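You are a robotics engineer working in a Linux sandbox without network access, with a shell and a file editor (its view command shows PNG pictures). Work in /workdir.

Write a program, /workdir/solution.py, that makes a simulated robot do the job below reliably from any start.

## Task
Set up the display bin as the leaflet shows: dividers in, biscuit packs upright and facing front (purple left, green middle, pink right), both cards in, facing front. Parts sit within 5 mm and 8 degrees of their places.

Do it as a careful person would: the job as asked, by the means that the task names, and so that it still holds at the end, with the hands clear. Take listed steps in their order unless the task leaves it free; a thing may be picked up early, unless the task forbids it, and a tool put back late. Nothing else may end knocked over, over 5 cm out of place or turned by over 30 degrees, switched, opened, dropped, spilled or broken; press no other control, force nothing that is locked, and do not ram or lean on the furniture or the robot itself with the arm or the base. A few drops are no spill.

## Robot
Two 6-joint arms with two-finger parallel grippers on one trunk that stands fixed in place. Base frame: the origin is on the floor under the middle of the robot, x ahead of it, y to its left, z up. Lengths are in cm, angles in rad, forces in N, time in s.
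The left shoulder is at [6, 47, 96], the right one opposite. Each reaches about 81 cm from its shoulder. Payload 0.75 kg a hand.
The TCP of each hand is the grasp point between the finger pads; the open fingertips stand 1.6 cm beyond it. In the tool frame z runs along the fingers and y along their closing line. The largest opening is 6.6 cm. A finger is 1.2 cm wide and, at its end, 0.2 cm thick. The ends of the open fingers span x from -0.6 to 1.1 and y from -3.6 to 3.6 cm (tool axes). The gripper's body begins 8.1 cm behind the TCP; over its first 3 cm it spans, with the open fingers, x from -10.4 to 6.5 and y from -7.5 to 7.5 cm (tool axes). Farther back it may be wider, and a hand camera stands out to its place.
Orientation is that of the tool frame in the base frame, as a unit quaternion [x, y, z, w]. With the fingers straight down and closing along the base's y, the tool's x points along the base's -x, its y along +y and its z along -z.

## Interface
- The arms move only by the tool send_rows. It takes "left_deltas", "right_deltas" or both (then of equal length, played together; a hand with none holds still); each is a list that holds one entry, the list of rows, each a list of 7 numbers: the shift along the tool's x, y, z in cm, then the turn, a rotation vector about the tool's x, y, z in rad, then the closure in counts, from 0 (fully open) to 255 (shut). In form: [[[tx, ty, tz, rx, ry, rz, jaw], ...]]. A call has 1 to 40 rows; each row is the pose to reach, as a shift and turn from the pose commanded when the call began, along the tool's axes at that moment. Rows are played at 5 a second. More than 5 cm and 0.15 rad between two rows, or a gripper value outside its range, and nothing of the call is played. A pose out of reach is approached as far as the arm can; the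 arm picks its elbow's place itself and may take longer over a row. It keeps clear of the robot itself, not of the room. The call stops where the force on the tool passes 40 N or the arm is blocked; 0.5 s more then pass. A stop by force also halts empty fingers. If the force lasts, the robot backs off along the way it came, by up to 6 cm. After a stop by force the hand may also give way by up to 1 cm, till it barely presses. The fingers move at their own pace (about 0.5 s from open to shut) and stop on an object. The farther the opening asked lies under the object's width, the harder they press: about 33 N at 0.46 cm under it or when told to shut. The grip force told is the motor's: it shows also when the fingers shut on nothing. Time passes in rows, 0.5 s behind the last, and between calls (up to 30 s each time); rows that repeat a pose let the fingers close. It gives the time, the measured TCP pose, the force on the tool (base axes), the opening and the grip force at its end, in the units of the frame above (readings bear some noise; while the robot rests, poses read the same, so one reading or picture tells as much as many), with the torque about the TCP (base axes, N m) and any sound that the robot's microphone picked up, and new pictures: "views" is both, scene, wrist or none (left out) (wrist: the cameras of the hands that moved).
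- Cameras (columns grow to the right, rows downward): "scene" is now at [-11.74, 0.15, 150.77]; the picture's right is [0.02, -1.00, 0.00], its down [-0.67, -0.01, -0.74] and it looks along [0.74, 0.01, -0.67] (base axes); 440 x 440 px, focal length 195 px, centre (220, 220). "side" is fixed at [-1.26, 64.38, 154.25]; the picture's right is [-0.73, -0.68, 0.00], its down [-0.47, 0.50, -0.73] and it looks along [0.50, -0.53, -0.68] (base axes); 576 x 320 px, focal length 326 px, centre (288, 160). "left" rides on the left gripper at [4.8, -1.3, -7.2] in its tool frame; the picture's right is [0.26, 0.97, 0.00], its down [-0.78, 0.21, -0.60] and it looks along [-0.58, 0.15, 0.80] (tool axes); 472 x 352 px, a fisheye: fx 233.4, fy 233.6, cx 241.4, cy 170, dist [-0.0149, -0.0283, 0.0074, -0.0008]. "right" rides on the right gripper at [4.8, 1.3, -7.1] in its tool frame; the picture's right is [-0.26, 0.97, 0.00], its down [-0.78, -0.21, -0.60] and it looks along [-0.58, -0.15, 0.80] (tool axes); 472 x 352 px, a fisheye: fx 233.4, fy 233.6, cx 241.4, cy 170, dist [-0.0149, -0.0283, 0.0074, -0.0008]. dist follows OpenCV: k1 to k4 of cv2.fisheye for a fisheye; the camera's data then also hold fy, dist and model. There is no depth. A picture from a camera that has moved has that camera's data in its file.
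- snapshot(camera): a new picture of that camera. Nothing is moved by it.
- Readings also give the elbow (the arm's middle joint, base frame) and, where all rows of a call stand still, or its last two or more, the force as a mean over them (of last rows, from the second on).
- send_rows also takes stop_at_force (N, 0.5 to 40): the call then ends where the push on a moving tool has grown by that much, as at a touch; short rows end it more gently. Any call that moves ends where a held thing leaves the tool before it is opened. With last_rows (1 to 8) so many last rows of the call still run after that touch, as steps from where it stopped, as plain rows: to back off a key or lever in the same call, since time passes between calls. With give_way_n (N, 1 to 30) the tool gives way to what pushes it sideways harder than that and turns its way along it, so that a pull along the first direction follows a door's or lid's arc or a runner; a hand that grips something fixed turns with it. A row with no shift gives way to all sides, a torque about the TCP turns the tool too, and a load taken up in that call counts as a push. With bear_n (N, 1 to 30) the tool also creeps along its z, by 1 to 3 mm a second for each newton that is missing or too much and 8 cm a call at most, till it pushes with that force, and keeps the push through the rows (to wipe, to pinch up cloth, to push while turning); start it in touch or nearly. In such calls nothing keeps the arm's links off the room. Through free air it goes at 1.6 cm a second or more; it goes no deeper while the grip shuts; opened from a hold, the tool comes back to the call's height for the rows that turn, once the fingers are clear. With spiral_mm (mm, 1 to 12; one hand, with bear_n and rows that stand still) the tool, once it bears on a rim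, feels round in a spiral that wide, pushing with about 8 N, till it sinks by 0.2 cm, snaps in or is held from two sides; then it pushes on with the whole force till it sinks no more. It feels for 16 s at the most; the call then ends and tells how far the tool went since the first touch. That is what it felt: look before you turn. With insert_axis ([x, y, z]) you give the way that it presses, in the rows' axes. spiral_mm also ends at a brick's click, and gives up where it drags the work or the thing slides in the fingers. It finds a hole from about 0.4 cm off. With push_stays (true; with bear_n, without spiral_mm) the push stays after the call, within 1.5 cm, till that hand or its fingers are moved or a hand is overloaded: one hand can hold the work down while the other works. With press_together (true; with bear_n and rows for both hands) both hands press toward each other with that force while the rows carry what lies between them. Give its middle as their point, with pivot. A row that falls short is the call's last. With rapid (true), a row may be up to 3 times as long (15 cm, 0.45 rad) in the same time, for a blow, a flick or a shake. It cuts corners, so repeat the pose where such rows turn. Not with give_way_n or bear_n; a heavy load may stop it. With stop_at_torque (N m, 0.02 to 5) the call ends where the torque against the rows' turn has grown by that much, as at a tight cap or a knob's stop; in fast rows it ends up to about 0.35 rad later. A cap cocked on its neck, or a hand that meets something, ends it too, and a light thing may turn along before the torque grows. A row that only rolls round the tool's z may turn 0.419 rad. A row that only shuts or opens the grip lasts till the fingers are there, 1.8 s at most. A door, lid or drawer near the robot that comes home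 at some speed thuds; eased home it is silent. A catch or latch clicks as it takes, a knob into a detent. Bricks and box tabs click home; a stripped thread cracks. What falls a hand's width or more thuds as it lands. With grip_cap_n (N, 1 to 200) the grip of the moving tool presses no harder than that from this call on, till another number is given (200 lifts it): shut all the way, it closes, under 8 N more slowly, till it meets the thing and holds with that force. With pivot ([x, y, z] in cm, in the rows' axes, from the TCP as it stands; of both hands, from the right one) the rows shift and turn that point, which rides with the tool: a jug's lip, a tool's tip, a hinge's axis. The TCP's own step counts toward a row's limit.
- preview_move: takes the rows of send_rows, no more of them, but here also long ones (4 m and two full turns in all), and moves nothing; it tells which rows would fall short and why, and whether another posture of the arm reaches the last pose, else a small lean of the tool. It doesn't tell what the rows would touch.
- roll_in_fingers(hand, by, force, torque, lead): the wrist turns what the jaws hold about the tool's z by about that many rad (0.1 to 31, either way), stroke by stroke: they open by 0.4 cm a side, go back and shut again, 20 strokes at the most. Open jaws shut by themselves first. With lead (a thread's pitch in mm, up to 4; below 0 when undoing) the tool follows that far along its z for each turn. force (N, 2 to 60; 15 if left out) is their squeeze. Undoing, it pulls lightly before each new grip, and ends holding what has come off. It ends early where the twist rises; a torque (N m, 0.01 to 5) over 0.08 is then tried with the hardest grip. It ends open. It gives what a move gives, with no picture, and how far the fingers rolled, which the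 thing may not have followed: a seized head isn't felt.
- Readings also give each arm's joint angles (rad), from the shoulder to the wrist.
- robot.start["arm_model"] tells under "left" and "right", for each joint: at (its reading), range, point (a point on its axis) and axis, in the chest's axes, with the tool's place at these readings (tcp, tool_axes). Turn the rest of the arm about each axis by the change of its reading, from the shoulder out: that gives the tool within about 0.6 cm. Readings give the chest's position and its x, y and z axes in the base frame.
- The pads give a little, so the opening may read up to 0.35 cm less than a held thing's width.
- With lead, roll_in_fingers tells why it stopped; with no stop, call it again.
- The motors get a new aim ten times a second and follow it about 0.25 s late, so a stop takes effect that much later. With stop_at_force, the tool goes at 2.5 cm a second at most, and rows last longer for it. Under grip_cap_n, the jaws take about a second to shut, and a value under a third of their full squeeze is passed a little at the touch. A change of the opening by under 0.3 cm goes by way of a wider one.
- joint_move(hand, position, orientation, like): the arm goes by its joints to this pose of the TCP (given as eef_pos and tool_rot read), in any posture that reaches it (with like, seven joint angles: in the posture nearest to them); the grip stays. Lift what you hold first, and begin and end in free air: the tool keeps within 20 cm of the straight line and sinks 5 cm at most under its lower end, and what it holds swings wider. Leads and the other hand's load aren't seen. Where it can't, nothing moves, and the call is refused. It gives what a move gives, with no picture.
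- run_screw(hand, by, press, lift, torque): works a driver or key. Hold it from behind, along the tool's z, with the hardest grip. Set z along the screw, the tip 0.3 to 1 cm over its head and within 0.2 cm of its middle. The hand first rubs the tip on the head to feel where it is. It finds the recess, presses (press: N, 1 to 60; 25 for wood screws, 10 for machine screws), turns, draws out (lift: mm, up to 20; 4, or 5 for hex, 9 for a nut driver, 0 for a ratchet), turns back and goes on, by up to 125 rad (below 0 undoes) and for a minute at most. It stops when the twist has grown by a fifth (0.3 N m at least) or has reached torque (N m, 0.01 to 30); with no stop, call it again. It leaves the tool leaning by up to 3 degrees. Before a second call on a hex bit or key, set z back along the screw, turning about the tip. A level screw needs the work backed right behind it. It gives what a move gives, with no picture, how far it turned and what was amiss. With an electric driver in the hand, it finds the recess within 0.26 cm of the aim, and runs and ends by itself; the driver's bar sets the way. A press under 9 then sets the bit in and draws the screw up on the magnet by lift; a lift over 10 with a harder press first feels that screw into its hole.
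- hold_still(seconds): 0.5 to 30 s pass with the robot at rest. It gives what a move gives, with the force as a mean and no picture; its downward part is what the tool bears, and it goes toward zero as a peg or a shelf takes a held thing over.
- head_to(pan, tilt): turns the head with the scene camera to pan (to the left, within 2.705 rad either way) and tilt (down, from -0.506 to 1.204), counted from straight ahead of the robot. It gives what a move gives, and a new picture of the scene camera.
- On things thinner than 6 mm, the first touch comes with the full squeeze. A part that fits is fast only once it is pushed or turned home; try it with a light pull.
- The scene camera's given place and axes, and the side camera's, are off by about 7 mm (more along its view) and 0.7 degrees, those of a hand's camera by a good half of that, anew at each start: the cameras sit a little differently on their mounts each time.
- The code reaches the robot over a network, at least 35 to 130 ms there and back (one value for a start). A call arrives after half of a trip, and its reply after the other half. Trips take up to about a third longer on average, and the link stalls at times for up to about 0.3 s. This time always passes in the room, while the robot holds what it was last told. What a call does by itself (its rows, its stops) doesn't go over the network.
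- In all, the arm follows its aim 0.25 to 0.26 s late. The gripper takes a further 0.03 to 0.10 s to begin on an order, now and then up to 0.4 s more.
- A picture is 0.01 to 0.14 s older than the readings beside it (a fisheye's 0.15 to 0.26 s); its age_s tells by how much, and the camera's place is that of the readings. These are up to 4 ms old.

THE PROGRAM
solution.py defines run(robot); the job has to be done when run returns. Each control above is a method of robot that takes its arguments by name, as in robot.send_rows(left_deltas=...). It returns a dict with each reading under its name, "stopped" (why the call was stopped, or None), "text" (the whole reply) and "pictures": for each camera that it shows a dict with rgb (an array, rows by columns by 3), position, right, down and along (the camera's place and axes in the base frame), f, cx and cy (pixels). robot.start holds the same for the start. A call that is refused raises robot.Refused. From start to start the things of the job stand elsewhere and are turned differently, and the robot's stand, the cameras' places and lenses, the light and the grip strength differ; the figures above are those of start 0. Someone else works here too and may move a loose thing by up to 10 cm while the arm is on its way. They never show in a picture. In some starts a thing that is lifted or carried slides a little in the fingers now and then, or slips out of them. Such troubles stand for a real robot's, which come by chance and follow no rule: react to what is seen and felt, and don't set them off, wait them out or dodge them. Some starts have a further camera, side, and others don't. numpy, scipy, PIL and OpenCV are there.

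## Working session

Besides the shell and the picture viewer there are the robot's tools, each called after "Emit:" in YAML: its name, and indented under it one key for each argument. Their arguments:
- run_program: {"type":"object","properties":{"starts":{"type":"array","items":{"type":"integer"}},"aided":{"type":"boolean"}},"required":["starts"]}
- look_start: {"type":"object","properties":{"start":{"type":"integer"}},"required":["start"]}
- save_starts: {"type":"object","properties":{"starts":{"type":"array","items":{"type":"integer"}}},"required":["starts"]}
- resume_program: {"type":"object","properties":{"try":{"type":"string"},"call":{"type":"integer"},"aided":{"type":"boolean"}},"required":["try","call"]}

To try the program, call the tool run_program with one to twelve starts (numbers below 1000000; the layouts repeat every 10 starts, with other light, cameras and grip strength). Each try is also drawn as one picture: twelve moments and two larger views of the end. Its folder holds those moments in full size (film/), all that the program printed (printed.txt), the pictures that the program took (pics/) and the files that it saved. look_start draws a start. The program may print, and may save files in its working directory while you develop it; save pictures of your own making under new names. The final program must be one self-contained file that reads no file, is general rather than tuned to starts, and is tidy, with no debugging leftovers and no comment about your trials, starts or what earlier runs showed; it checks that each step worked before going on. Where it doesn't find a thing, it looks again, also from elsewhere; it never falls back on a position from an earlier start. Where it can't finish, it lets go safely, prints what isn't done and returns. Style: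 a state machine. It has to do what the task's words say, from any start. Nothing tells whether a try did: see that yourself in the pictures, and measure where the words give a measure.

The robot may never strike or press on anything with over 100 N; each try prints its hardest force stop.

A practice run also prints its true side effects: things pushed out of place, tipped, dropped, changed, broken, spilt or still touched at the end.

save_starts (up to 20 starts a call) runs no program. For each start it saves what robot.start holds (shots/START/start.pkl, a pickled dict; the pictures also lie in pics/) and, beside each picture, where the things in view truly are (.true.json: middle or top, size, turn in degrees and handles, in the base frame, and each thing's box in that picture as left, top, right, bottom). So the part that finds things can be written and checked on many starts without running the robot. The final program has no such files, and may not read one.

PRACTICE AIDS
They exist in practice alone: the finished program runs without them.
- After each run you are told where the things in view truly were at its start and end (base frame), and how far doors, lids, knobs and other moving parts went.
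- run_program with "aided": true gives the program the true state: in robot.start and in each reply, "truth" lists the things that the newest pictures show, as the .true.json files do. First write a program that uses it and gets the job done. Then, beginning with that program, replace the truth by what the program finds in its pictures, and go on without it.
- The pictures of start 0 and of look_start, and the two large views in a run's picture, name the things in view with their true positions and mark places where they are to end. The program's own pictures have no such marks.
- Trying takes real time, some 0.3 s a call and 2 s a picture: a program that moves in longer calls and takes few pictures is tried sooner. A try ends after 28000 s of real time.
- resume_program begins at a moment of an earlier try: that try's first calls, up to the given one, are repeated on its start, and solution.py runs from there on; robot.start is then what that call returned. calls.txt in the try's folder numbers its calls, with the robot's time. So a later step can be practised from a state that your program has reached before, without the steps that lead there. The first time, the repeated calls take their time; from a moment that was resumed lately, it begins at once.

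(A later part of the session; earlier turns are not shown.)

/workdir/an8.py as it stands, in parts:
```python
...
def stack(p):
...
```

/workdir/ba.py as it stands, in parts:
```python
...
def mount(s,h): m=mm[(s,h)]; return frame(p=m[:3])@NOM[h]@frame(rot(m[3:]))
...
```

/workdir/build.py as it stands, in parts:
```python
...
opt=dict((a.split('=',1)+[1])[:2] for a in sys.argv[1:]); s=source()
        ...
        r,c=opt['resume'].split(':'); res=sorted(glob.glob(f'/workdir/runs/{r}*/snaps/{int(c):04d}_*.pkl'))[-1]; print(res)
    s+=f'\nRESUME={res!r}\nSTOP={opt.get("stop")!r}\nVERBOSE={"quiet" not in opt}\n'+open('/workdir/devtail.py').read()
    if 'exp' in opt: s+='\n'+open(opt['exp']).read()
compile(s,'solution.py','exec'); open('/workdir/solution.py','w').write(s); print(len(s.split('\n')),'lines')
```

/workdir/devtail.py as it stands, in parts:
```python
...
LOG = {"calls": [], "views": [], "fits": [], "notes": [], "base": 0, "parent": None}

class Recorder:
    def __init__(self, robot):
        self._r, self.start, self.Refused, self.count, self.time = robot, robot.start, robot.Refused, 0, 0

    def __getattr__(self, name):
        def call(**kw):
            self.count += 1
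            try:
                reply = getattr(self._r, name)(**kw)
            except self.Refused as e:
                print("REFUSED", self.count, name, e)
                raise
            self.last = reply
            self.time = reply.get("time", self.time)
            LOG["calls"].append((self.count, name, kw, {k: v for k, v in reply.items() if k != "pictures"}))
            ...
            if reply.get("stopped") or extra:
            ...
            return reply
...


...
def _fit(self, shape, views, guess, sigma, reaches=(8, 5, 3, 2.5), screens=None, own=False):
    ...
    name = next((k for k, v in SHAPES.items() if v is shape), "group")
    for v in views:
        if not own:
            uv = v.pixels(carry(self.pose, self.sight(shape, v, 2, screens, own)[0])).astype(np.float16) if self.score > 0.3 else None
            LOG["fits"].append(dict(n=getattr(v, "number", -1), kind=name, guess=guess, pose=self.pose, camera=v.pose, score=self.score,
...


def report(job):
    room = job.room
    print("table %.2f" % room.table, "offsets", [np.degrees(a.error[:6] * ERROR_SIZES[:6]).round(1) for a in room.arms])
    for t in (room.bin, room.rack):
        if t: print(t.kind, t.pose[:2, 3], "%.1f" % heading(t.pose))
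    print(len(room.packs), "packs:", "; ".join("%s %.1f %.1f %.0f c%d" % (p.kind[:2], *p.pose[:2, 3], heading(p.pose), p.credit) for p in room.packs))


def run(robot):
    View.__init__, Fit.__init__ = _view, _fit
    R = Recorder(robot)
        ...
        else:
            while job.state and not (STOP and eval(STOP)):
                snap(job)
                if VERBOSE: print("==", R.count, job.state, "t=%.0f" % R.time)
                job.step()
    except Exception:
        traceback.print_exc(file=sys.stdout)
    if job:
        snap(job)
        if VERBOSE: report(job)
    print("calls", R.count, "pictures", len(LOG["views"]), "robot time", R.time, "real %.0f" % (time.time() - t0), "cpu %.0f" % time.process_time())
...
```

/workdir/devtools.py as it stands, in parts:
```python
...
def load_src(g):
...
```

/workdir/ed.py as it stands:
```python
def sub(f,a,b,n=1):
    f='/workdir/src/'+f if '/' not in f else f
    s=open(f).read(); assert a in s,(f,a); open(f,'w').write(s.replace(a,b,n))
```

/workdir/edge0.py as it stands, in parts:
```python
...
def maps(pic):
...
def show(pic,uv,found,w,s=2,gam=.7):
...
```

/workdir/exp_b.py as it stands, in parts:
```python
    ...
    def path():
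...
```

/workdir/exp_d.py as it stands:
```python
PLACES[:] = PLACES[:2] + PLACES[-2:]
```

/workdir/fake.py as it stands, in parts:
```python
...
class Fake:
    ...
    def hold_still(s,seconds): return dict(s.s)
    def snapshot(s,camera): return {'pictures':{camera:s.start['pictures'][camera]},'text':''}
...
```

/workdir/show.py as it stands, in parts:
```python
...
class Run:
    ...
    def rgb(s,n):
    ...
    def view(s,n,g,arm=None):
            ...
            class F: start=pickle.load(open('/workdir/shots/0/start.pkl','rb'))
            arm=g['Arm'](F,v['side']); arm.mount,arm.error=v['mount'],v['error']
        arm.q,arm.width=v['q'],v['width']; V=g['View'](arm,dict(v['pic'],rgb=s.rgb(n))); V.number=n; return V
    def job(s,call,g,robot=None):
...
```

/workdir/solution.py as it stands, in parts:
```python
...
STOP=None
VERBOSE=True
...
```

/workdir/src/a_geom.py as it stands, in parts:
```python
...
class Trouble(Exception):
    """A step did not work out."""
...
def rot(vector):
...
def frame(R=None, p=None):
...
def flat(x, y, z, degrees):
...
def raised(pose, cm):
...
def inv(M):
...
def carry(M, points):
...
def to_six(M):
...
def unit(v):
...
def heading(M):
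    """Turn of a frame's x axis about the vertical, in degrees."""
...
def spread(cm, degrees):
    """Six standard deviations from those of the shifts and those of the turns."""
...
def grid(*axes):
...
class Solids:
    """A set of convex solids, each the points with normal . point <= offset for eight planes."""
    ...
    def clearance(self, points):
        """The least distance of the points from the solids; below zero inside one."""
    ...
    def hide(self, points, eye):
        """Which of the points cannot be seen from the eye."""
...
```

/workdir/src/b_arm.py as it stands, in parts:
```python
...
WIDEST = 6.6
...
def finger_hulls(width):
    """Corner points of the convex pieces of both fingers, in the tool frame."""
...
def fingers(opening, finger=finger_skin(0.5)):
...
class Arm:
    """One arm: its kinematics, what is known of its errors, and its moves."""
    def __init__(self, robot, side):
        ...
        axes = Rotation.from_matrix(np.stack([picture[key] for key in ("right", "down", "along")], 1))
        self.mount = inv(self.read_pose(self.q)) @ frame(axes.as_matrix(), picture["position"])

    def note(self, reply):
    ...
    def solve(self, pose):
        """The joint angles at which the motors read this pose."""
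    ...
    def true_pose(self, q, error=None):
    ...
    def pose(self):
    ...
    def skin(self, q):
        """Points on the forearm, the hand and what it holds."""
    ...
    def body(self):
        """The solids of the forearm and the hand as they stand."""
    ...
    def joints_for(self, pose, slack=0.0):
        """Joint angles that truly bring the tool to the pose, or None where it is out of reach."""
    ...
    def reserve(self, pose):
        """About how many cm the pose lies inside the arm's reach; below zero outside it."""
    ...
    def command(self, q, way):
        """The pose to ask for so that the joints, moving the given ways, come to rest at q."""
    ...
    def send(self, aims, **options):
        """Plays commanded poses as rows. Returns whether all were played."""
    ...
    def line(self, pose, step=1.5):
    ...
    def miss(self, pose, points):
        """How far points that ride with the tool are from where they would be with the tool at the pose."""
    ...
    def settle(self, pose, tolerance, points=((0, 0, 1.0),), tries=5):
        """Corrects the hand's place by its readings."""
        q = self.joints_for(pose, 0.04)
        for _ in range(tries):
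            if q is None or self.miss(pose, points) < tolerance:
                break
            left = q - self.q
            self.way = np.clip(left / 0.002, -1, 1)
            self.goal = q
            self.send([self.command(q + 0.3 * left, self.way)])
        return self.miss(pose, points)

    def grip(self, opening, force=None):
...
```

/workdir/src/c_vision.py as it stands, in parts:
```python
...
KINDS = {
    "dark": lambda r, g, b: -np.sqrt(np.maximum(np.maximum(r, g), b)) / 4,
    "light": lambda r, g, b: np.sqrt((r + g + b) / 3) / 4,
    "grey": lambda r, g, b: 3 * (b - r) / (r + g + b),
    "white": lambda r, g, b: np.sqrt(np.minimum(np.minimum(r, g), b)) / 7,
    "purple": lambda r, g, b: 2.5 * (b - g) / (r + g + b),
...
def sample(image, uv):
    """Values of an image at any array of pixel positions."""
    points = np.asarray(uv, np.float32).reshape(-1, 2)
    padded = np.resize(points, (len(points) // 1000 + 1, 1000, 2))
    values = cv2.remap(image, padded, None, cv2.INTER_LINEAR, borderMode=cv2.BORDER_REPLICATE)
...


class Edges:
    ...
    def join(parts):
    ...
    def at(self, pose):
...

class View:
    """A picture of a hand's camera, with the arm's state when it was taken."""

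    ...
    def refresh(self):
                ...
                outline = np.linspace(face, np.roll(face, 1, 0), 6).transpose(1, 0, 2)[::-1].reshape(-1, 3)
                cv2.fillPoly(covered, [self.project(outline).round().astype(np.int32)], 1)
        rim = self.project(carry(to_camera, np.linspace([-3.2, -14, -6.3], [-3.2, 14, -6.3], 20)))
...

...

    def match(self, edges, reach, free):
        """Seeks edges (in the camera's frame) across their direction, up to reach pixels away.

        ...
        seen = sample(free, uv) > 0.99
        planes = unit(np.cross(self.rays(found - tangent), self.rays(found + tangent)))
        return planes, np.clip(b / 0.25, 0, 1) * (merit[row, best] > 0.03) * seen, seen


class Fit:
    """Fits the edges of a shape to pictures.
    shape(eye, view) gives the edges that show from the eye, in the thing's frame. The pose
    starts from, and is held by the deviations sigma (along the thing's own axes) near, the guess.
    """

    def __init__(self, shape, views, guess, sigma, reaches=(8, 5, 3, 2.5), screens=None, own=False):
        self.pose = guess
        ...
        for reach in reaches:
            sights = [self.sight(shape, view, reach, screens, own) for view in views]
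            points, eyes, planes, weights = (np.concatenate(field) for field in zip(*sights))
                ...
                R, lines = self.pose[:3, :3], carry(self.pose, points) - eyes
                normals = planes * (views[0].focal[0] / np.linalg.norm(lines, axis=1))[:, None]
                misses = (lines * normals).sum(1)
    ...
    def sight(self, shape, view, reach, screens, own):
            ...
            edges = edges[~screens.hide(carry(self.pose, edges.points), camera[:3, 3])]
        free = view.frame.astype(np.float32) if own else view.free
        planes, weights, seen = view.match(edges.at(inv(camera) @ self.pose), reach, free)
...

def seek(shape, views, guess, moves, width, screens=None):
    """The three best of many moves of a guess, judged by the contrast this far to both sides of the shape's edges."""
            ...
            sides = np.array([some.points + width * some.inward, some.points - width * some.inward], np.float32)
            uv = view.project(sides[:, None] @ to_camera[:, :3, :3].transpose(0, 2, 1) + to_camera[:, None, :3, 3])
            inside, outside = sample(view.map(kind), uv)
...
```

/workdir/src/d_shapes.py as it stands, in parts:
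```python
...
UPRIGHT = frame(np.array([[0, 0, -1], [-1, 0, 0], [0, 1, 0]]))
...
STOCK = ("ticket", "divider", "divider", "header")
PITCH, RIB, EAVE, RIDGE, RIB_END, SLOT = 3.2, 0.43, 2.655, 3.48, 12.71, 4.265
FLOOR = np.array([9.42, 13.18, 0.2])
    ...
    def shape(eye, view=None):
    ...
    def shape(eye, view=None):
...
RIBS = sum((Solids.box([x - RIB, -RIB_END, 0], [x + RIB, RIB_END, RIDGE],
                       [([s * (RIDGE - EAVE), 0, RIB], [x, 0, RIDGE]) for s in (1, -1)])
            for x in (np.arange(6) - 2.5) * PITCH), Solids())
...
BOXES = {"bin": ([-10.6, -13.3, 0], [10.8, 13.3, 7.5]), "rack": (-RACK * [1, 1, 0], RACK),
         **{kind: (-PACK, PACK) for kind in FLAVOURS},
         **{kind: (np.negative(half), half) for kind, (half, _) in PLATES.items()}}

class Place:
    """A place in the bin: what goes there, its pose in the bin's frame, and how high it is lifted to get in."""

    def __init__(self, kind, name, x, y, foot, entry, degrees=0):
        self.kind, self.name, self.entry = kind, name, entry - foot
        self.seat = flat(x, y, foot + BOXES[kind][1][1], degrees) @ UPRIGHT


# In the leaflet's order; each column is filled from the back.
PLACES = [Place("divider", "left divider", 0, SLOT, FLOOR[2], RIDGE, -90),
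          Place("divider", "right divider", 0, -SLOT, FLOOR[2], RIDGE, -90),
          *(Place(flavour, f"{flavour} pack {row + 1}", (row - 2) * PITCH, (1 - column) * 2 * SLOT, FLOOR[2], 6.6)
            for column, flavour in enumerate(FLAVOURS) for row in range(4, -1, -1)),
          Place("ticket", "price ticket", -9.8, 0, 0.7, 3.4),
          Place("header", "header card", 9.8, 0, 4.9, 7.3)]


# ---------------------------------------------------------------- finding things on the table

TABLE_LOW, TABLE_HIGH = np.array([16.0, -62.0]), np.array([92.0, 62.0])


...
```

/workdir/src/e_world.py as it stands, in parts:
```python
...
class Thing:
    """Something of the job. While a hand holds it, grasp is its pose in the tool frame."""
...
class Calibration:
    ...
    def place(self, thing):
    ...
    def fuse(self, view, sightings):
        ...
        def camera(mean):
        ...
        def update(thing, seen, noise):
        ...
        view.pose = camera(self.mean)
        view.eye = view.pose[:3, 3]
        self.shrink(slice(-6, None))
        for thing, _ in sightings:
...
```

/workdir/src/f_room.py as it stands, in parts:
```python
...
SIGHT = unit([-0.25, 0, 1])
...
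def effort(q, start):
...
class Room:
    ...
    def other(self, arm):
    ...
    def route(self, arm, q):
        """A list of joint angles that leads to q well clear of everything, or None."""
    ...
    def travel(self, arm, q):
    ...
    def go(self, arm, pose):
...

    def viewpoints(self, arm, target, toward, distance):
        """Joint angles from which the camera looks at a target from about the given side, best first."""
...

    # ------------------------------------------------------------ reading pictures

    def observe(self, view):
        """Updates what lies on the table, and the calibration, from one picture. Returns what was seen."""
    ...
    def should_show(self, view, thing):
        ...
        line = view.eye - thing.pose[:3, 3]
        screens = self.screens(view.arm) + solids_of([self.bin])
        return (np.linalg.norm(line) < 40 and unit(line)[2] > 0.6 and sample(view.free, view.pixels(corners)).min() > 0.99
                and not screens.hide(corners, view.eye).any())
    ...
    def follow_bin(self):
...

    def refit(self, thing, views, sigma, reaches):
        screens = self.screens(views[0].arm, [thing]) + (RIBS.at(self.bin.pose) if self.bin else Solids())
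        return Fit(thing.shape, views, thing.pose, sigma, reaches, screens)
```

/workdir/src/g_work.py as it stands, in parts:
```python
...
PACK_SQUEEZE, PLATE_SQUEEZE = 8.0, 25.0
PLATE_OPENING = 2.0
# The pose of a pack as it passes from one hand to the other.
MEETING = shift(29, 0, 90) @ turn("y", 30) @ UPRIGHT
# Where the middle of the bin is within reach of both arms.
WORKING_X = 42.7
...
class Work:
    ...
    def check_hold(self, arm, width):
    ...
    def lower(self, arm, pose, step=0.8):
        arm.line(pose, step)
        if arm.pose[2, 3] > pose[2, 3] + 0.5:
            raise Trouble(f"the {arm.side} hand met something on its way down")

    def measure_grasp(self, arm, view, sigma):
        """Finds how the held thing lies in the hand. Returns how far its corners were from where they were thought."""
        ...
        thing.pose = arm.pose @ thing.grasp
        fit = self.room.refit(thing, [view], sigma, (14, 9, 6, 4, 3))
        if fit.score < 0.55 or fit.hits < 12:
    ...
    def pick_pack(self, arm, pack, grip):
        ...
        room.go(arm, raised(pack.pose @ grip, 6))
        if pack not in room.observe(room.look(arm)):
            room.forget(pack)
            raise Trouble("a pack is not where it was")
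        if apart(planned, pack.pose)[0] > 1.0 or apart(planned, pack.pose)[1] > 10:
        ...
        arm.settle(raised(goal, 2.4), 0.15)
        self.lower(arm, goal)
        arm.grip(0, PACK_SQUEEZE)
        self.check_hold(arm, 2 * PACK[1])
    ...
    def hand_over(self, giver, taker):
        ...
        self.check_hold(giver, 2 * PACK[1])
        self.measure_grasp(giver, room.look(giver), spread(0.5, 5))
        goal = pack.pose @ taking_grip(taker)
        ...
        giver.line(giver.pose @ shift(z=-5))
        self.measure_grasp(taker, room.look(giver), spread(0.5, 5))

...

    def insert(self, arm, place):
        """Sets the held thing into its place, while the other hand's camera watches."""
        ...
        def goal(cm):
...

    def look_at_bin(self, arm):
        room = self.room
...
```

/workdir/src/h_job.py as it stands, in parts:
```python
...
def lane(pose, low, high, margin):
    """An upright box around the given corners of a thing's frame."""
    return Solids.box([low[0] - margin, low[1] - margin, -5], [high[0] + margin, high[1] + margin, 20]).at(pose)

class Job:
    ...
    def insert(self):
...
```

```bash
cd /workdir; cat > t13.py <<'EOF'
from show import *
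g={}; load_src(g); globals().update({k:v for k,v in g.items() if k[0]!='_'})
r=Run('019_start2'); job=r.job(-1,g); room=job.room; a=room.right; p=job.pack
print(p.kind,p.pose[:3,3],heading(p.pose))
print('tool in pack',to_six(inv(p.pose)@a.pose)*[1,1,1,57,57,57]); print('goal in pack',to_six(inv(p.pose)@a.true_pose(a.goal))*[1,1,1,57,57,57])
print('tips',carry(inv(p.pose)@a.pose,[[.3,3.3,1.62],[.3,-3.3,1.62]]),'goal tips',carry(inv(p.pose)@a.true_pose(a.goal),[[.3,3.3,1.62],[.3,-3.3,1.62]]))
print(a.q,a.goal,(a.q-a.goal)*1000,a.way)
for f in r.log['fits']:
    if f['n']==2863 and f['kind']!='group': print(f['kind'],f['pose'][:3,3],heading(f['pose']),f['score'],f['count'],f['sigma'])
EOF
python t13.py; python show.py 019_start2 a 2 1.5 2840-2863
```

```text
purple [ 55.   -43.65  75.06] -150.5212039534469
tool in pack [ -0.45  -0.14   1.48  -0.08 169.22  -0.02]
goal in pack [ -0.37  -0.     0.98  -0.   169.12  -0.  ]
tips [[-0.47  3.16 -0.17]
 [-0.46 -3.44 -0.16]] goal tips [[-0.38  3.3  -0.67]
 [-0.38 -3.3  -0.67]]
[ 0.11  0.84  1.27 -0.08  1.16  2.81] [ 0.11  0.85  1.27 -0.08  1.15  2.81] [  2.72 -10.18   0.79   1.61   8.01   0.45] [-1.    1.    0.96 -1.   -1.    0.9 ]
pink [ 45.41 -20.31  75.09] -99.17359955356198 0.6666666666666666 27 [0.25 0.33 0.2  0.02 0.02 0.06]
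purple [ 44.   -32.05  75.11] -126.99144741661992 0.8971259043766902 26 [0.04 0.3  0.18 0.02 0.02 0.03]
green [ 44.74 -47.41  75.07] -70.17352911000401 0.88 50 [0.03 0.16 0.1  0.02 0.02 0.02]
green [ 56.72 -31.69  74.99] 179.80726269730548 1.0 40 [0.06 0.09 0.12 0.02 0.02 0.02]
purple [ 54.99 -43.65  75.08] -150.56813685720246 0.9193548387096774 62 [0.05 0.03 0.1  0.02 0.01 0.01]
[2840, 2855, 2859, 2863]
```

View /workdir/v/a.png

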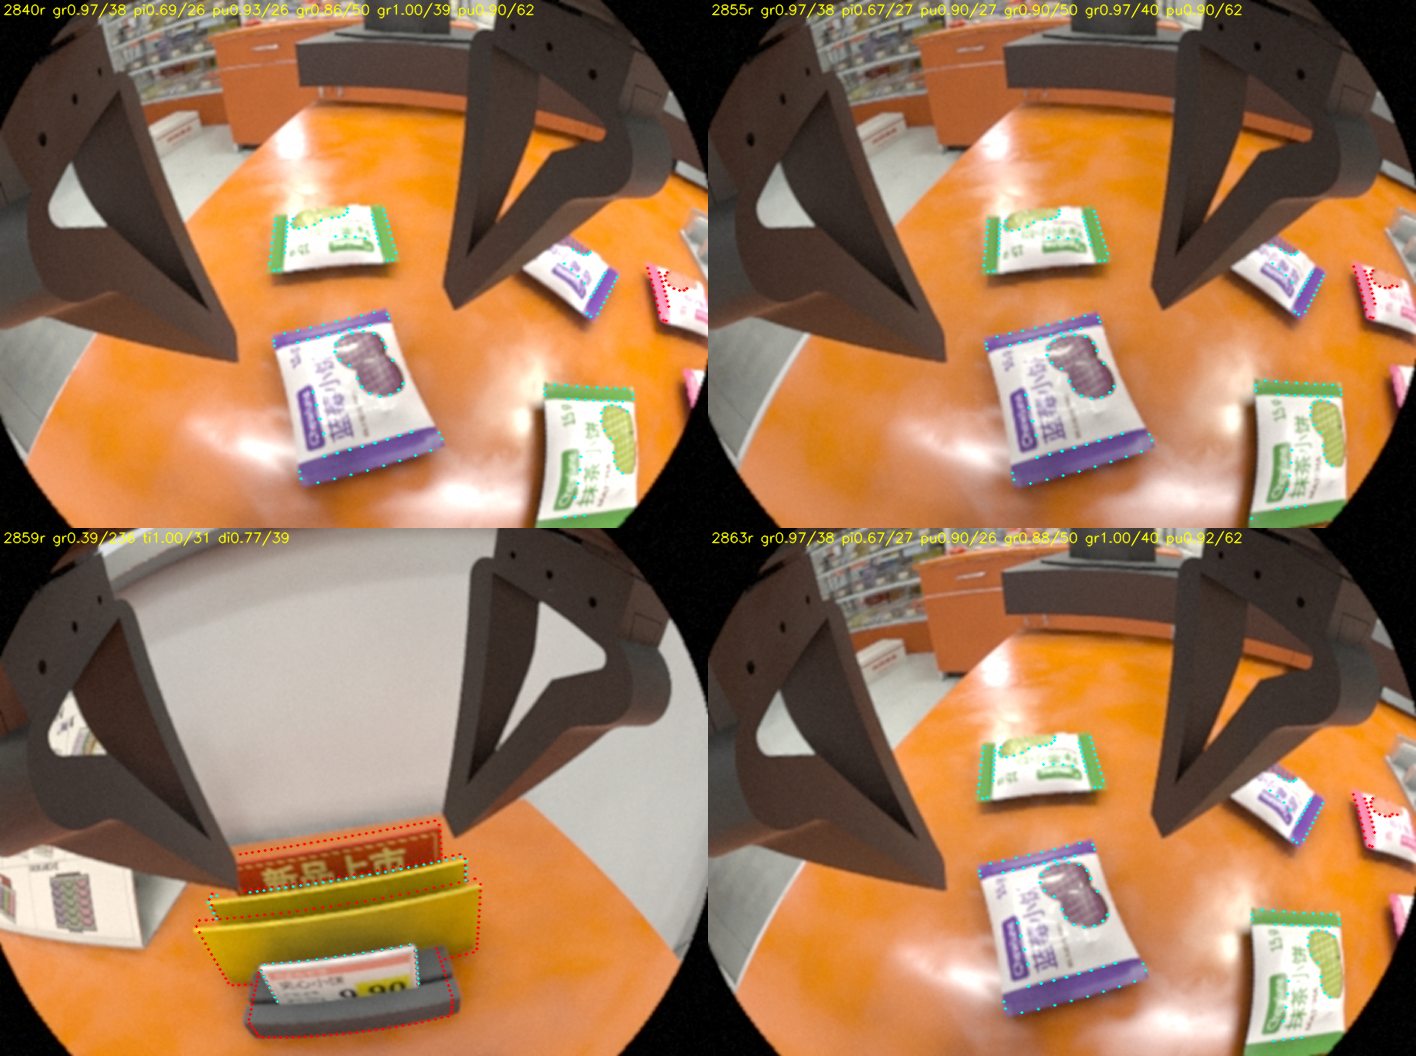

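```bash
cd /workdir; cat > /tmp/e.py <<'EOF'
import sys; sys.path.insert(0,'/workdir')
from ed import sub
sub('h_job.py','[low[0] - margin, low[1] - margin, -5], [high[0] + margin, high[1] + margin, 20]','[low[0] - margin, low[1] - margin, -200], [high[0] + margin, high[1] + margin, 200]')
sub('b_arm.py','''        q = self.joints_for(pose, 0.04)
        for _ in range(tries):
            if q is None or self.miss(pose, points) < tolerance:
                break
            left = q - self.q
            self.way = np.clip(left / 0.002, -1, 1)
            self.goal = q
            self.send([self.command(q + 0.3 * left, self.way)])
''','''        q, extra = self.joints_for(pose, 0.04), np.zeros(6)
        for _ in range(tries):
            if q is None or self.miss(pose, points) < tolerance:
                break
            left = q - self.q
            extra = np.where(extra * left > 0, extra, 0) + 0.35 * left
            self.goal, self.way = q, np.clip(left / 0.002, -1, 1)
            self.send([self.command(q + extra, self.way)])
''')
sub('g_work.py','''        arm.line(pose, step)
        if arm.pose[2, 3] > pose[2, 3] + 0.5:
''','''        arm.line(pose, step)
        if arm.pose[2, 3] > pose[2, 3] + 0.25:
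            arm.settle(pose, 0.25, tries=2)
        if arm.pose[2, 3] > pose[2, 3] + 0.45:
''')
sub('/workdir/devtail.py','while job.state and not (STOP and eval(STOP)):','while job.state and not (STOP and eval(STOP)) and R.count - LOG["base"] < LIMIT:')
sub('/workdir/devtail.py','''def report(job):''','''_send = Arm.send


def _logged(self, aims, **options):
    before = self.q
    done = _send(self, aims, **options)
    LOG["notes"].append((self.robot.count, self.side, sys._getframe(1).f_code.co_name, before, self.goal, self.way, self.q, self.solve(self.aim), self.held and self.held.kind))
    return done


def report(job):''')
sub('/workdir/devtail.py','View.__init__, Fit.__init__ = _view, _fit','View.__init__, Fit.__init__, Arm.send = _view, _fit, _logged')
sub('/workdir/build.py','''VERBOSE={"quiet" not in opt}\\n\'''','''VERBOSE={"quiet" not in opt}\\nLIMIT={opt.get("limit",400)}\\n\'''')
EOF
python /tmp/e.py; python build.py exp=exp_d.py resume=018_start2:133 limit=350; rm -rf runs/019_start2/pics/[0-9][0-9][0-9]_* 2>/dev/null
```

```text
/workdir/runs/018_start2/snaps/0133_take_plate.pkl
1966 lines
```

Emit:
resume_program:
  try: "018_start2"
  call: 133

```text
start 2: the program ran to its end; ended at 322 s after 61 calls; force stops 0; side effects: w divider0 is still touched; picture: runs/020_start2/film.png
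truly, at the start (base frame, cm): bin divider middle [74.1, -34.7, 77.6], turned -62.0 degrees; bin divider middle [76.8, -33.3, 77.6], turned -62.0 degrees; price ticket middle [71.3, -36.2, 77.0], turned -62.0 degrees; header card middle [79.5, -31.9, 78.2], turned -62.0 degrees; blueberry biscuit pack middle [55.3, -44.6, 75.0], turned -111.0 degrees; blueberry biscuit pack middle [37.5, 21.7, 75.0], turned -108.0 degrees; blueberry biscuit pack middle [70.6, 33.8, 75.0], turned -66.0 degrees; blueberry biscuit pack middle [44.4, -31.9, 75.0], turned -126.0 degrees; blueberry biscuit pack middle [54.1, 21.6, 75.0], turned -116.0 degrees; matcha biscuit pack middle [54.1, -32.3, 75.0], turned -86.0 degrees; matcha biscuit pack middle [53.1, 32.3, 75.0], turned -8.0 degrees; matcha biscuit pack middle [45.4, -47.0, 75.0], turned -69.0 degrees; matcha biscuit pack middle [53.4, 48.6, 75.0], turned -85.0 degrees; matcha biscuit pack middle [62.5, 49.3, 75.0], turned -83.0 degrees; strawberry biscuit pack middle [43.9, 31.8, 75.0], turned -84.0 degrees; strawberry biscuit pack middle [45.7, -20.1, 75.0], turned -98.0 degrees
truly, at the end (base frame, cm): bin divider middle [42.2, 4.2, 81.1], turned -177.0 degrees; bin divider middle [66.4, -37.4, 77.6], turned -109.0 degrees; price ticket middle [61.0, -35.5, 77.0], turned -109.0 degrees; header card middle [69.2, -38.3, 78.2], turned -109.0 degrees; blueberry biscuit pack middle [35.4, -49.8, 75.0], turned 121.0 degrees; blueberry biscuit pack middle [37.5, 21.7, 75.0], turned -108.0 degrees; blueberry biscuit pack middle [70.6, 33.8, 75.0], turned -66.0 degrees; blueberry biscuit pack middle [44.4, -31.9, 75.0], turned -126.0 degrees; blueberry biscuit pack middle [54.1, 21.6, 75.0], turned -116.0 degrees; matcha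 biscuit pack middle [35.0, -27.9, 75.0], turned -30.0 degrees; matcha biscuit pack middle [53.1, 32.3, 75.0], turned -8.0 degrees; matcha biscuit pack middle [45.4, -47.0, 75.0], turned -69.0 degrees; matcha biscuit pack middle [53.4, 48.6, 75.0], turned -85.0 degrees; matcha biscuit pack middle [62.5, 49.3, 75.0], turned -83.0 degrees; strawberry biscuit pack middle [43.9, 31.8, 75.0], turned -84.0 degrees; strawberry biscuit pack middle [45.7, -20.1, 75.0], turned -98.0 degrees
== 133 take_plate t=0
== 136 pull_rack t=211
== 136 shift_pack t=211
== 149 choose t=233
== 149 take_plate t=233
== 153 pull_rack t=240
== 153 shift_pack t=240
== 169 choose t=272
== 169 take_plate t=272
== 173 pull_rack t=280
== 178 choose t=291
== 178 take_plate t=291
== 189 insert t=307
insert: the divider part does not show in the right hand
== 194 recover t=322
table 74.11 offsets [array([-0.1, -0. ,  0.1, -1.6, -2.1, -2. ]), array([-0.5,  0.1, -0.6,  0.2,  1.9, -3.2])]
bin [42.77 -0.22] 2.6
rack [ 65.05 -37.43] -18.9
15 packs: gr 54.0 48.0 -86 c2; gr 63.1 48.6 -84 c2; pu 54.5 21.1 -117 c2; pu 71.0 33.1 -66 c2; pi 64.6 22.0 -87 c2; pu 37.9 21.3 -108 c2; gr 53.5 31.7 -8 c2; pi 42.0 48.4 -88 c2; pi 44.3 31.3 -84 c2; pi 45.7 -20.5 -98 c2; pu 44.3 -32.2 -127 c2; pi 54.5 -19.7 -87 c2; gr 45.1 -47.3 -70 c2; gr 34.9 -28.2 -31 c2; pu 35.1 -50.0 121 c2
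calls 194 pictures 10 robot time 322.2 real 69 cpu 11
```

```bash
cd /workdir; python show.py 020_start2 a 2 1.5 170-194
```

```text
[173, 181, 185, 194]
```

View /workdir/v/a.png

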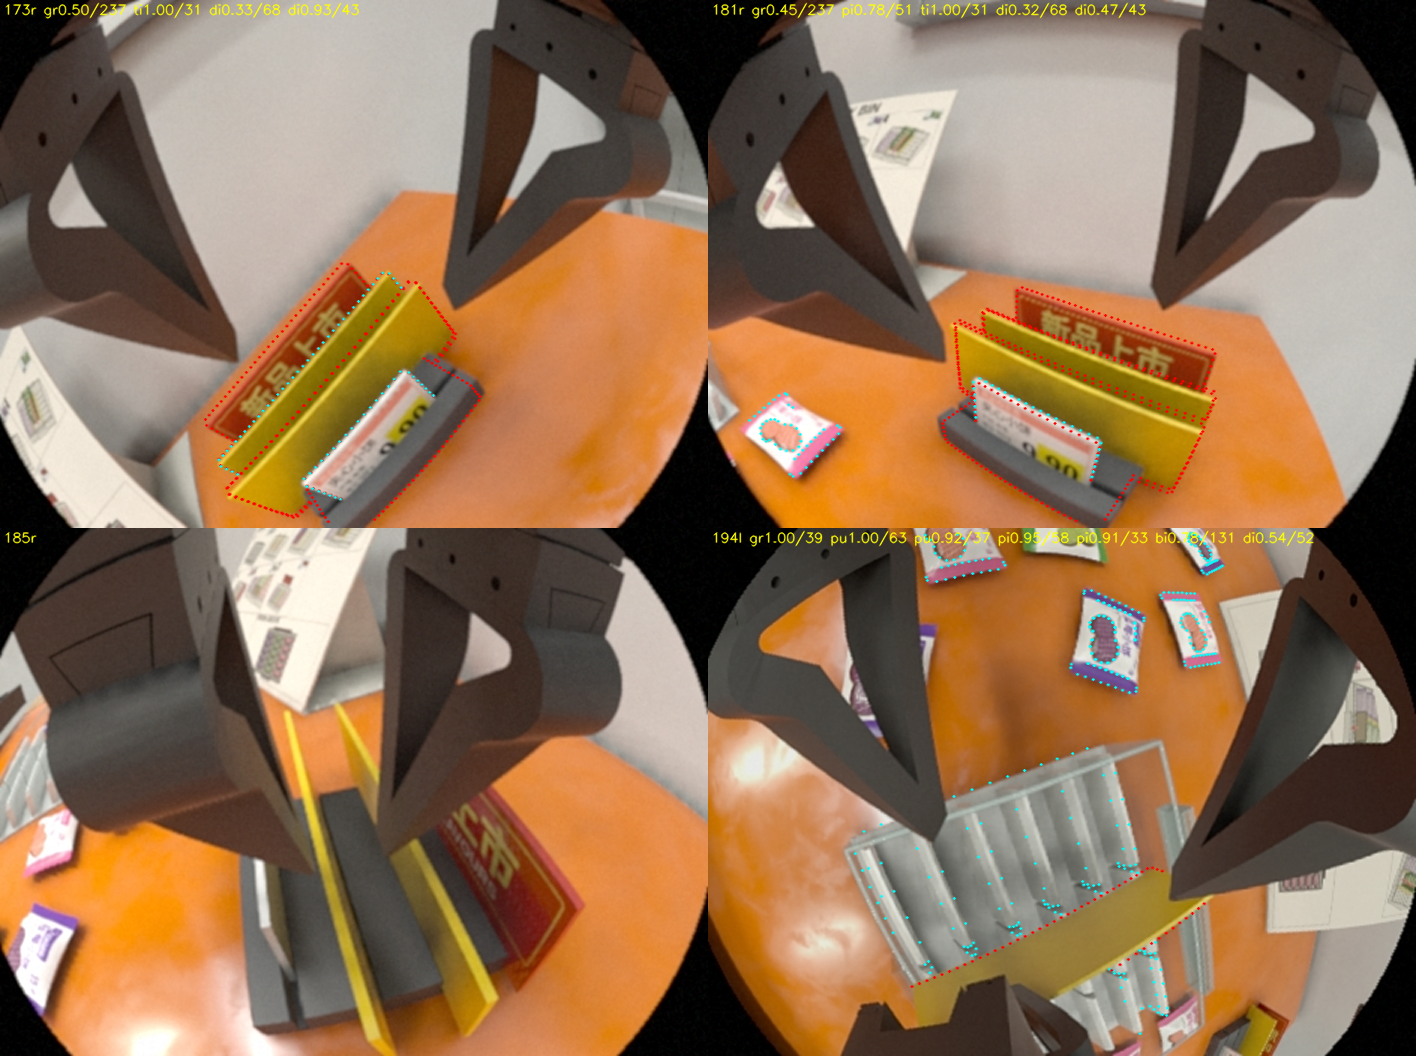

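```bash
cd /workdir; cat > /tmp/e.py <<'EOF'
import sys,re; sys.path.insert(0,'/workdir')
from ed import sub
s=open('/workdir/src/c_vision.py').read()
a=s.index('class View:'); b=s.index('    def match(self')
s=s[:a]+'''class Lens:
    """The fisheye of a hand's camera."""

    def __init__(self, picture):
        self.focal = np.array([picture["f"], picture["fy"]])
        self.centre = np.array([picture["cx"], picture["cy"]])
        self.bend = np.r_[picture["dist"][::-1], 1.0]
        self.frame = np.zeros(np.shape(picture["rgb"])[:2], np.uint8)
        cv2.circle(self.frame, tuple(int(c) for c in self.centre), 230, 1, -1)
        self.frame[:3] = self.frame[-3:] = self.frame[:, :3] = self.frame[:, -3:] = 0

    def project(self, points):
        """Pixels of points given in the camera's frame."""
        radius = np.hypot(points[..., 0], points[..., 1]) + 1e-9
        angle = np.minimum(np.arctan2(radius, points[..., 2]), 1.5)
        scale = angle * np.polyval(self.bend, angle * angle) / radius
        return self.centre + self.focal * points[..., :2] * scale[..., None]

    def rays(self, uv):
        xy = (uv - self.centre) / self.focal
        bent = np.linalg.norm(xy, axis=-1) + 1e-9
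        angle = np.minimum(bent, 1.3)
        for _ in range(8):
            angle = np.minimum(bent / np.polyval(self.bend, angle * angle), 1.5)
        return np.concatenate([xy * (np.sin(angle) / bent)[..., None], np.cos(angle)[..., None]], -1)

    def free(self, mount, width):
        """The part of the picture that the hand itself does not cover."""
        to_camera, covered = inv(mount), np.zeros_like(self.frame)
        for piece in finger_hulls(width):
            for face in carry(to_camera, piece)[ConvexHull(piece).simplices]:
                rim = np.linspace(face, np.roll(face, 1, 0), 6).transpose(1, 0, 2)[::-1].reshape(-1, 3)
                cv2.fillPoly(covered, [self.project(rim).round().astype(np.int32)], 1)
        rail = self.project(carry(to_camera, np.linspace([-3.2, -14, -6.3], [-3.2, 14, -6.3], 20)))
        cv2.fillPoly(covered, [np.r_[rail, rail[::-1] + [0, 400]].round().astype(np.int32)], 1)
        return (self.frame > cv2.dilate(covered, np.ones((5, 5), np.uint8))).astype(np.float32)


class View:
    """A picture of a hand's camera, with the arm's state when it was taken."""

    def __init__(self, arm, picture):
        self.arm, self.lens, self.q, self.width = arm, arm.lens, arm.q, arm.width
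        self.rgb = cv2.GaussianBlur(np.asarray(picture["rgb"], np.float32), (0, 0), 0.8) + 6
        self.maps = {}
        self.refresh()

    def refresh(self):
        """Takes over the arm's newest calibration."""
        self.pose = self.arm.true_pose(self.q) @ self.arm.mount
        self.free = self.lens.free(self.arm.mount, self.width)

    @property
    def eye(self):
        return self.pose[:3, 3]

    def map(self, kind):
        if kind not in self.maps:
            self.maps[kind] = KINDS[kind](*cv2.split(self.rgb))
        return self.maps[kind]

    def pixels(self, points):
        return self.lens.project(carry(inv(self.pose), points))

'''+s[b:].replace('self.project(','self.lens.project(').replace('self.rays(','self.lens.rays(').replace('views[0].focal','views[0].lens.focal').replace('view.frame','view.lens.frame').replace('view.project(','view.lens.project(')
open('/workdir/src/c_vision.py','w').write(s)
sub('e_world.py','        view.eye = view.pose[:3, 3]\n','')
sub('b_arm.py','''        self.mount = inv(''','''        self.lens = Lens(picture)
        self.mount = inv(''')
sub('c_vision.py','''def seek(''','''def sharpness(edges, eye, sigma):
    """How well these edges, seen from the eye (both in the thing's frame), pin down a pose that is known to sigma."""
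    lines = edges.points - eye
    normals = unit(np.cross(lines, edges.along)) * (100 / np.linalg.norm(lines, axis=1))[:, None]
    J = np.c_[normals, np.cross(edges.points, normals)] * sigma
    return np.linalg.slogdet(np.eye(6) + J.T @ J)[1] / 2


def seek(''')
s=open('/workdir/src/f_room.py').read()
a=s.index('    def viewpoints('); b=s.index('    # ------------------------------------------------------------ reading pictures')
s=s[:a]+'''    def viewpoints(self, arm, target, toward, distance, subjects):
        """Joint angles from which the camera looks at a target from about the given side, best first.

        Where subjects are given, as (thing, sigma), the viewpoints are ranked by how well they measure them.
        """
        eye, found = arm.mount[:3, 3], []
        sight = unit(SIGHT - [0, eye[1] / distance, 0])
        base = np.stack([unit(np.cross([0, 1, 0], sight)), unit(np.cross(sight, np.cross([0, 1, 0], sight))), sight])
        toward = unit(toward)
        across = unit(np.cross([0.01, 0, 1], toward))
        free = cv2.erode(arm.lens.free(arm.mount, WIDEST), np.ones((15, 15)))
        screens = [self.screens(arm, [thing]) for thing, _ in subjects]
        for a, b in grid(*[np.arange(-3, 4) * 0.22] * 2):
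            back = unit(toward + a * across + b * np.cross(toward, across))
            down, spot, open_edges = unit(back * back[2] - [0.01, 0, 1]), target + distance * back, []
            for (thing, sigma), solids in zip(subjects, screens):
                edges = thing.shape(carry(inv(thing.pose), spot))
                open_edges.append((thing.pose, sigma, edges[~solids.hide(carry(thing.pose, edges.points), spot)]))
            for roll in np.radians(np.arange(-180, 180, 20)):
                R = rot(back * roll) @ np.stack([down, np.cross(-back, down), -back], 1) @ base
                tool = frame(R, spot - R @ eye)
                if arm.reserve(tool) > 1.0:
                    cost = (1 if subjects else 4) * np.hypot(a, b) + 0.15 * effort(arm.solve(tool), arm.goal)
                    for pose, sigma, edges in open_edges:
                        uv = arm.lens.project(carry(inv(tool @ arm.mount) @ pose, edges.points))
                        cost -= sharpness(edges[sample(free, uv) > 0.99], carry(inv(pose), spot), sigma)
                    found.append((cost, tool))
        obstacles, hand = self.obstacles(arm), self.other(arm).body()
        for _, tool in sorted(found, key=lambda pair: pair[0]):
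            q = arm.joints_for(tool)
            if (q is not None and obstacles.clearance(arm.skin(q)) > 2.0
                    and (subjects or not hand.hide(target[None], carry(tool, eye))[0])):
                yield q

    def look(self, arm):
        arm.note(self.robot.hold_still(seconds=0.5))
        return View(arm, self.robot.snapshot(camera=arm.side)["pictures"][arm.side])

    def aim_at(self, arm, target, toward, distance, subjects=()):
        """Moves the camera to see a target from about the given side."""
        arm.opening = WIDEST
        for q in itertools.islice(self.viewpoints(arm, np.asarray(target), toward, distance, subjects), 8):
            if self.route(arm, q):
                return self.travel(arm, q)
        raise Trouble(f"the {arm.side} camera finds no place to look from")

    def look_at(self, arm, target, toward, distance, subjects=()):
        self.aim_at(arm, target, toward, distance, subjects)
        return self.look(arm)

'''+s[b:]
a=s.index('    def refit(')
s=s[:a]+'''    def refit(self, thing, views, sigma, reaches):
        ribs = RIBS.at(self.bin.pose) if self.bin else Solids()
        return Fit(thing.shape, views, thing.pose, sigma, reaches, lambda view: self.screens(view.arm, [thing]) + ribs)
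'''
s=s.replace('''        screens = self.screens(view.arm)
        fit = max((Fit(bin_shape, [view], guesses[0] @ flat(x, y, 0, angle), sigma, (10, 7, 5, 3, 2.5), screens)''','''        screens = self.screens(view.arm)
        fit = max((Fit(bin_shape, [view], guesses[0] @ flat(x, y, 0, angle), sigma, (10, 7, 5, 3, 2.5), [screens])''')
s=s.replace('lambda view: self.screens(view.arm, [thing]) + ribs)','[self.screens(view.arm, [thing]) + ribs for view in views])')
open('/workdir/src/f_room.py','w').write(s)
sub('c_vision.py','sights = [self.sight(shape, view, reach, screens, own) for view in views]','sights = [self.sight(shape, view, reach, solids, own) for view, solids in itertools.zip_longest(views, screens)]')
sub('c_vision.py','reaches=(8, 5, 3, 2.5), screens=None, own=False)','reaches=(8, 5, 3, 2.5), screens=(), own=False)')
sub('c_vision.py',"near, the guess.\n","near, the guess.\n    screens holds, for each view, the solids that may hide edges.\n")
sub('c_vision.py','''    padded = np.resize(points, (len(points) // 1000 + 1, 1000, 2))''','''    padded = np.resize(points, (len(points) // 250 + 1, 250, 2))''')
sub('/workdir/devtail.py','screens=None, own=False)','screens=(), own=False)')
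sub('/workdir/devtail.py','for v in views:\n        if not own:','for v, sc in itertools.zip_longest(views, screens):\n        if not own:')
sub('/workdir/devtail.py','self.sight(shape, v, 2, screens, own)','self.sight(shape, v, 2, sc, own)')
sub('/workdir/show.py',"arm.mount,arm.error=v['mount'],v['error']","arm.mount,arm.error=v['mount'],v['error']; arm.lens=g['Lens'](dict(v['pic'],rgb=s.rgb(n)))")
# places with gates
s=open('/workdir/src/d_shapes.py').read()
a=s.index('class Place:'); b=s.index('# ---------------------------------------------------------------- finding things')
s=s[:a]+'''class Place:
    """A place in the bin: what goes there, its pose in the bin's frame, and the gates on the way down.

    A gate is a height over the seat at which the part is lined up before it enters something narrow.
    """

    def __init__(self, kind, name, x, y, foot, rims, degrees=0):
        self.kind, self.name, self.gates = kind, name, [rim + 0.6 - foot for rim in rims]
        self.seat = flat(x, y, foot + BOXES[kind][1][1], degrees) @ UPRIGHT


# In the leaflet's order; each column is filled from the back.
PLACES = [Place("divider", "left divider", 0, SLOT, FLOOR[2], (WALL, RIDGE), -90),
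          Place("divider", "right divider", 0, -SLOT, FLOOR[2], (WALL, RIDGE), -90),
          *(Place(flavour, f"{flavour} pack {row + 1}", (row - 2) * PITCH, (1 - column) * 2 * SLOT, FLOOR[2], (WALL,))
            for column, flavour in enumerate(FLAVOURS) for row in range(4, -1, -1)),
          Place("ticket", "price ticket", -9.8, 0, 0.7, (3.4,)),
          Place("header", "header card", 9.8, 0, 4.9, (7.3,))]


'''+s[b:]
s=s.replace('PITCH, RIB, EAVE, RIDGE, RIB_END, SLOT = 3.2, 0.43, 2.655, 3.48, 12.71, 4.265','PITCH, RIB, EAVE, RIDGE, RIB_END, SLOT, WALL = 3.2, 0.43, 2.655, 3.48, 12.71, 4.265, 6.7')
open('/workdir/src/d_shapes.py','w').write(s)
s=open('/workdir/src/g_work.py').read()
a=s.index('    def insert('); b=s.index('    def look_at_bin(')
s=s[:a]+'''    def goal(self, arm, place, cm):
        """The pose of the hand at which what it holds is this far over its place."""
        return raised(self.room.bin.pose @ place.seat @ inv(arm.held.grasp), cm)

    def watch(self, arm):
        """Measures the bin and the held thing with both cameras."""
        room = self.room
        views = [room.look(each) for each in (room.other(arm), arm)]
        if not sum(room.bin in room.observe(view) for view in views):
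            raise Trouble("the bin does not show")
        self.measure_grasp(arm, views[:1], IN_PLANE)

    def line_up(self, arm, place, cm):
        """Brings the lower edge of the held thing to rest exactly over its place."""
        length, height, _ = BOXES[place.kind][1]
        for _ in range(5):
            foot = carry(arm.held.grasp, [[-length, -height, 0], [length, -height, 0]])
            arm.line(self.goal(arm, place, cm), 0.8)
            arm.settle(self.goal(arm, place, cm), 0.1, foot)
            self.watch(arm)
            off = carry(inv(raised(self.room.bin.pose @ place.seat, cm)) @ arm.held.pose, [[-length, -height, 0], [length, -height, 0]])
            print("  off", (off - [[-length, -height, 0], [length, -height, 0]]).ravel() * 10)
            if (np.abs(off - [[-length, -height, 0], [length, -height, 0]]) < [0.18, 0.3, 0.15]).all():
                return
        raise Trouble(f"the {place.name} does not come to rest over its place")

    def insert(self, arm, place):
        """Sets the held thing into its place, while the other hand's camera watches."""
        room, thing, watcher = self.room, arm.held, self.room.other(arm)
        width, seat = arm.width, room.bin.pose @ place.seat
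        room.go(arm, self.goal(arm, place, max(place.gates[0] + 2, 9 - place.seat[2, 3] + BOXES[place.kind][1][1])))
        arm.line(self.goal(arm, place, place.gates[0]))
        self.check_hold(arm, width)
        subjects = [(thing, IN_PLANE), (Thing(thing.kind, seat), IN_PLANE / 3), (room.bin, spread(0.05, 0.2))]
        room.aim_at(watcher, raised(seat, place.gates[0] / 2)[:3, 3], unit(seat[:3, 2] * np.sign(seat[:3, 2] @ [-1, watcher.sign, 0])) + [-0.3, 0.3 * watcher.sign, 0.9], 22, subjects)
        for gate in place.gates:
            self.line_up(arm, place, gate)
        self.lower(arm, self.goal(arm, place, place.gates[-1] - 1.6), 0.5)
        self.lower(arm, self.goal(arm, place, 0.3 if thing.kind in FLAVOURS else 0), 0.6)
        self.watch(arm)
        print("  down", (to_six(inv(room.bin.pose @ place.seat) @ thing.pose) * [10, 10, 10, 57, 57, 57]).round(1))
        arm.grip(arm.width + 0.6)
        arm.held, room.placed[place] = None, thing
        room.follow_bin()
        arm.line(raised(arm.pose, 6), 1.0)
        view = room.look(watcher)
        room.observe(view)
        fit = room.refit(thing, [view], spread(0.3, 4), (8, 5, 3))
        print("placed", place.name, "%.2f/%d" % (fit.score, fit.count), (to_six(inv(thing.pose) @ fit.pose) * [10, 10, 10, 57, 57, 57]).round(1))

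'''+s[b:]
s=s.replace('def measure_grasp(self, arm, view, sigma)','def measure_grasp(self, arm, views, sigma)').replace('self.room.refit(thing, [view], sigma, (14','self.room.refit(thing, views, sigma, (14')
s=s.replace('self.measure_grasp(giver, room.look(giver), spread','self.measure_grasp(giver, [room.look(giver)], spread').replace('self.measure_grasp(taker, room.look(giver), spread','self.measure_grasp(taker, [room.look(giver)], spread')
s=s.replace('''PLATE_OPENING = 2.0
''','''PLATE_OPENING = 2.0
# How a part that is pinched by its faces may have slid in the fingers.
IN_PLANE = spread([0.8, 0.8, 0.12], [0.7, 0.7, 8])
''').replace('        room.look(arm)\n        self.lower(arm, goal)\n        arm.grip(0, PLATE','        self.lower(arm, goal)\n        arm.grip(0, PLATE')
open('/workdir/src/g_work.py','w').write(s)
EOF
python /tmp/e.py; python build.py exp=exp_d.py limit=450; python fake.py 2>&1 | tail -8
```

```text
2014 lines
== 300 survey t=359
== 354 choose t=428
== 354 survey t=428
== 408 choose t=497
== 408 survey t=497
table 72.38 offsets [array([ 0. , -0.1,  0. , -1.7,  3.9, -4.8]), array([0., 0., 0., 0., 0., 0.])]
2 packs: pu 46.9 19.4 6 c1; pu 59.6 29.3 83 c1
calls 462 pictures 136 robot time 565.6000000000001 real 51 cpu 51
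```

```bash
cd /workdir; cat > /tmp/e.py <<'EOF'
import sys,re; sys.path.insert(0,'/workdir')
from ed import sub
sub('/workdir/devtail.py','''class Recorder:''','''_print, TRACE = print, open("trace.txt", "w")


def print(*a, **k):
    _print(*a, file=TRACE, flush=True)
    text = " ".join(map(str, a))
    if not text.startswith(("==", "  ", "placed")) or (VERBOSE and not text.startswith("==")): _print(*a)


class Recorder:''')
sub('/workdir/devtail.py','if VERBOSE: print("==",','print("==",')
sub('/workdir/devtail.py','traceback.print_exc(file=sys.stdout)','print(traceback.format_exc())')
sub('/workdir/devtail.py','        if VERBOSE: report(job)','        report(job)')
sub('/workdir/devtail.py','print("table %.2f"','print("  table %.2f"')
sub('/workdir/devtail.py','if t: print(t.kind,','if t: print("  ", t.kind,')
sub('/workdir/devtail.py','print(len(room.packs), "packs:"','print("  ", len(room.packs), "packs:"')
EOF
python /tmp/e.py; python build.py exp=exp_d.py limit=450
```

```text
2023 lines
```

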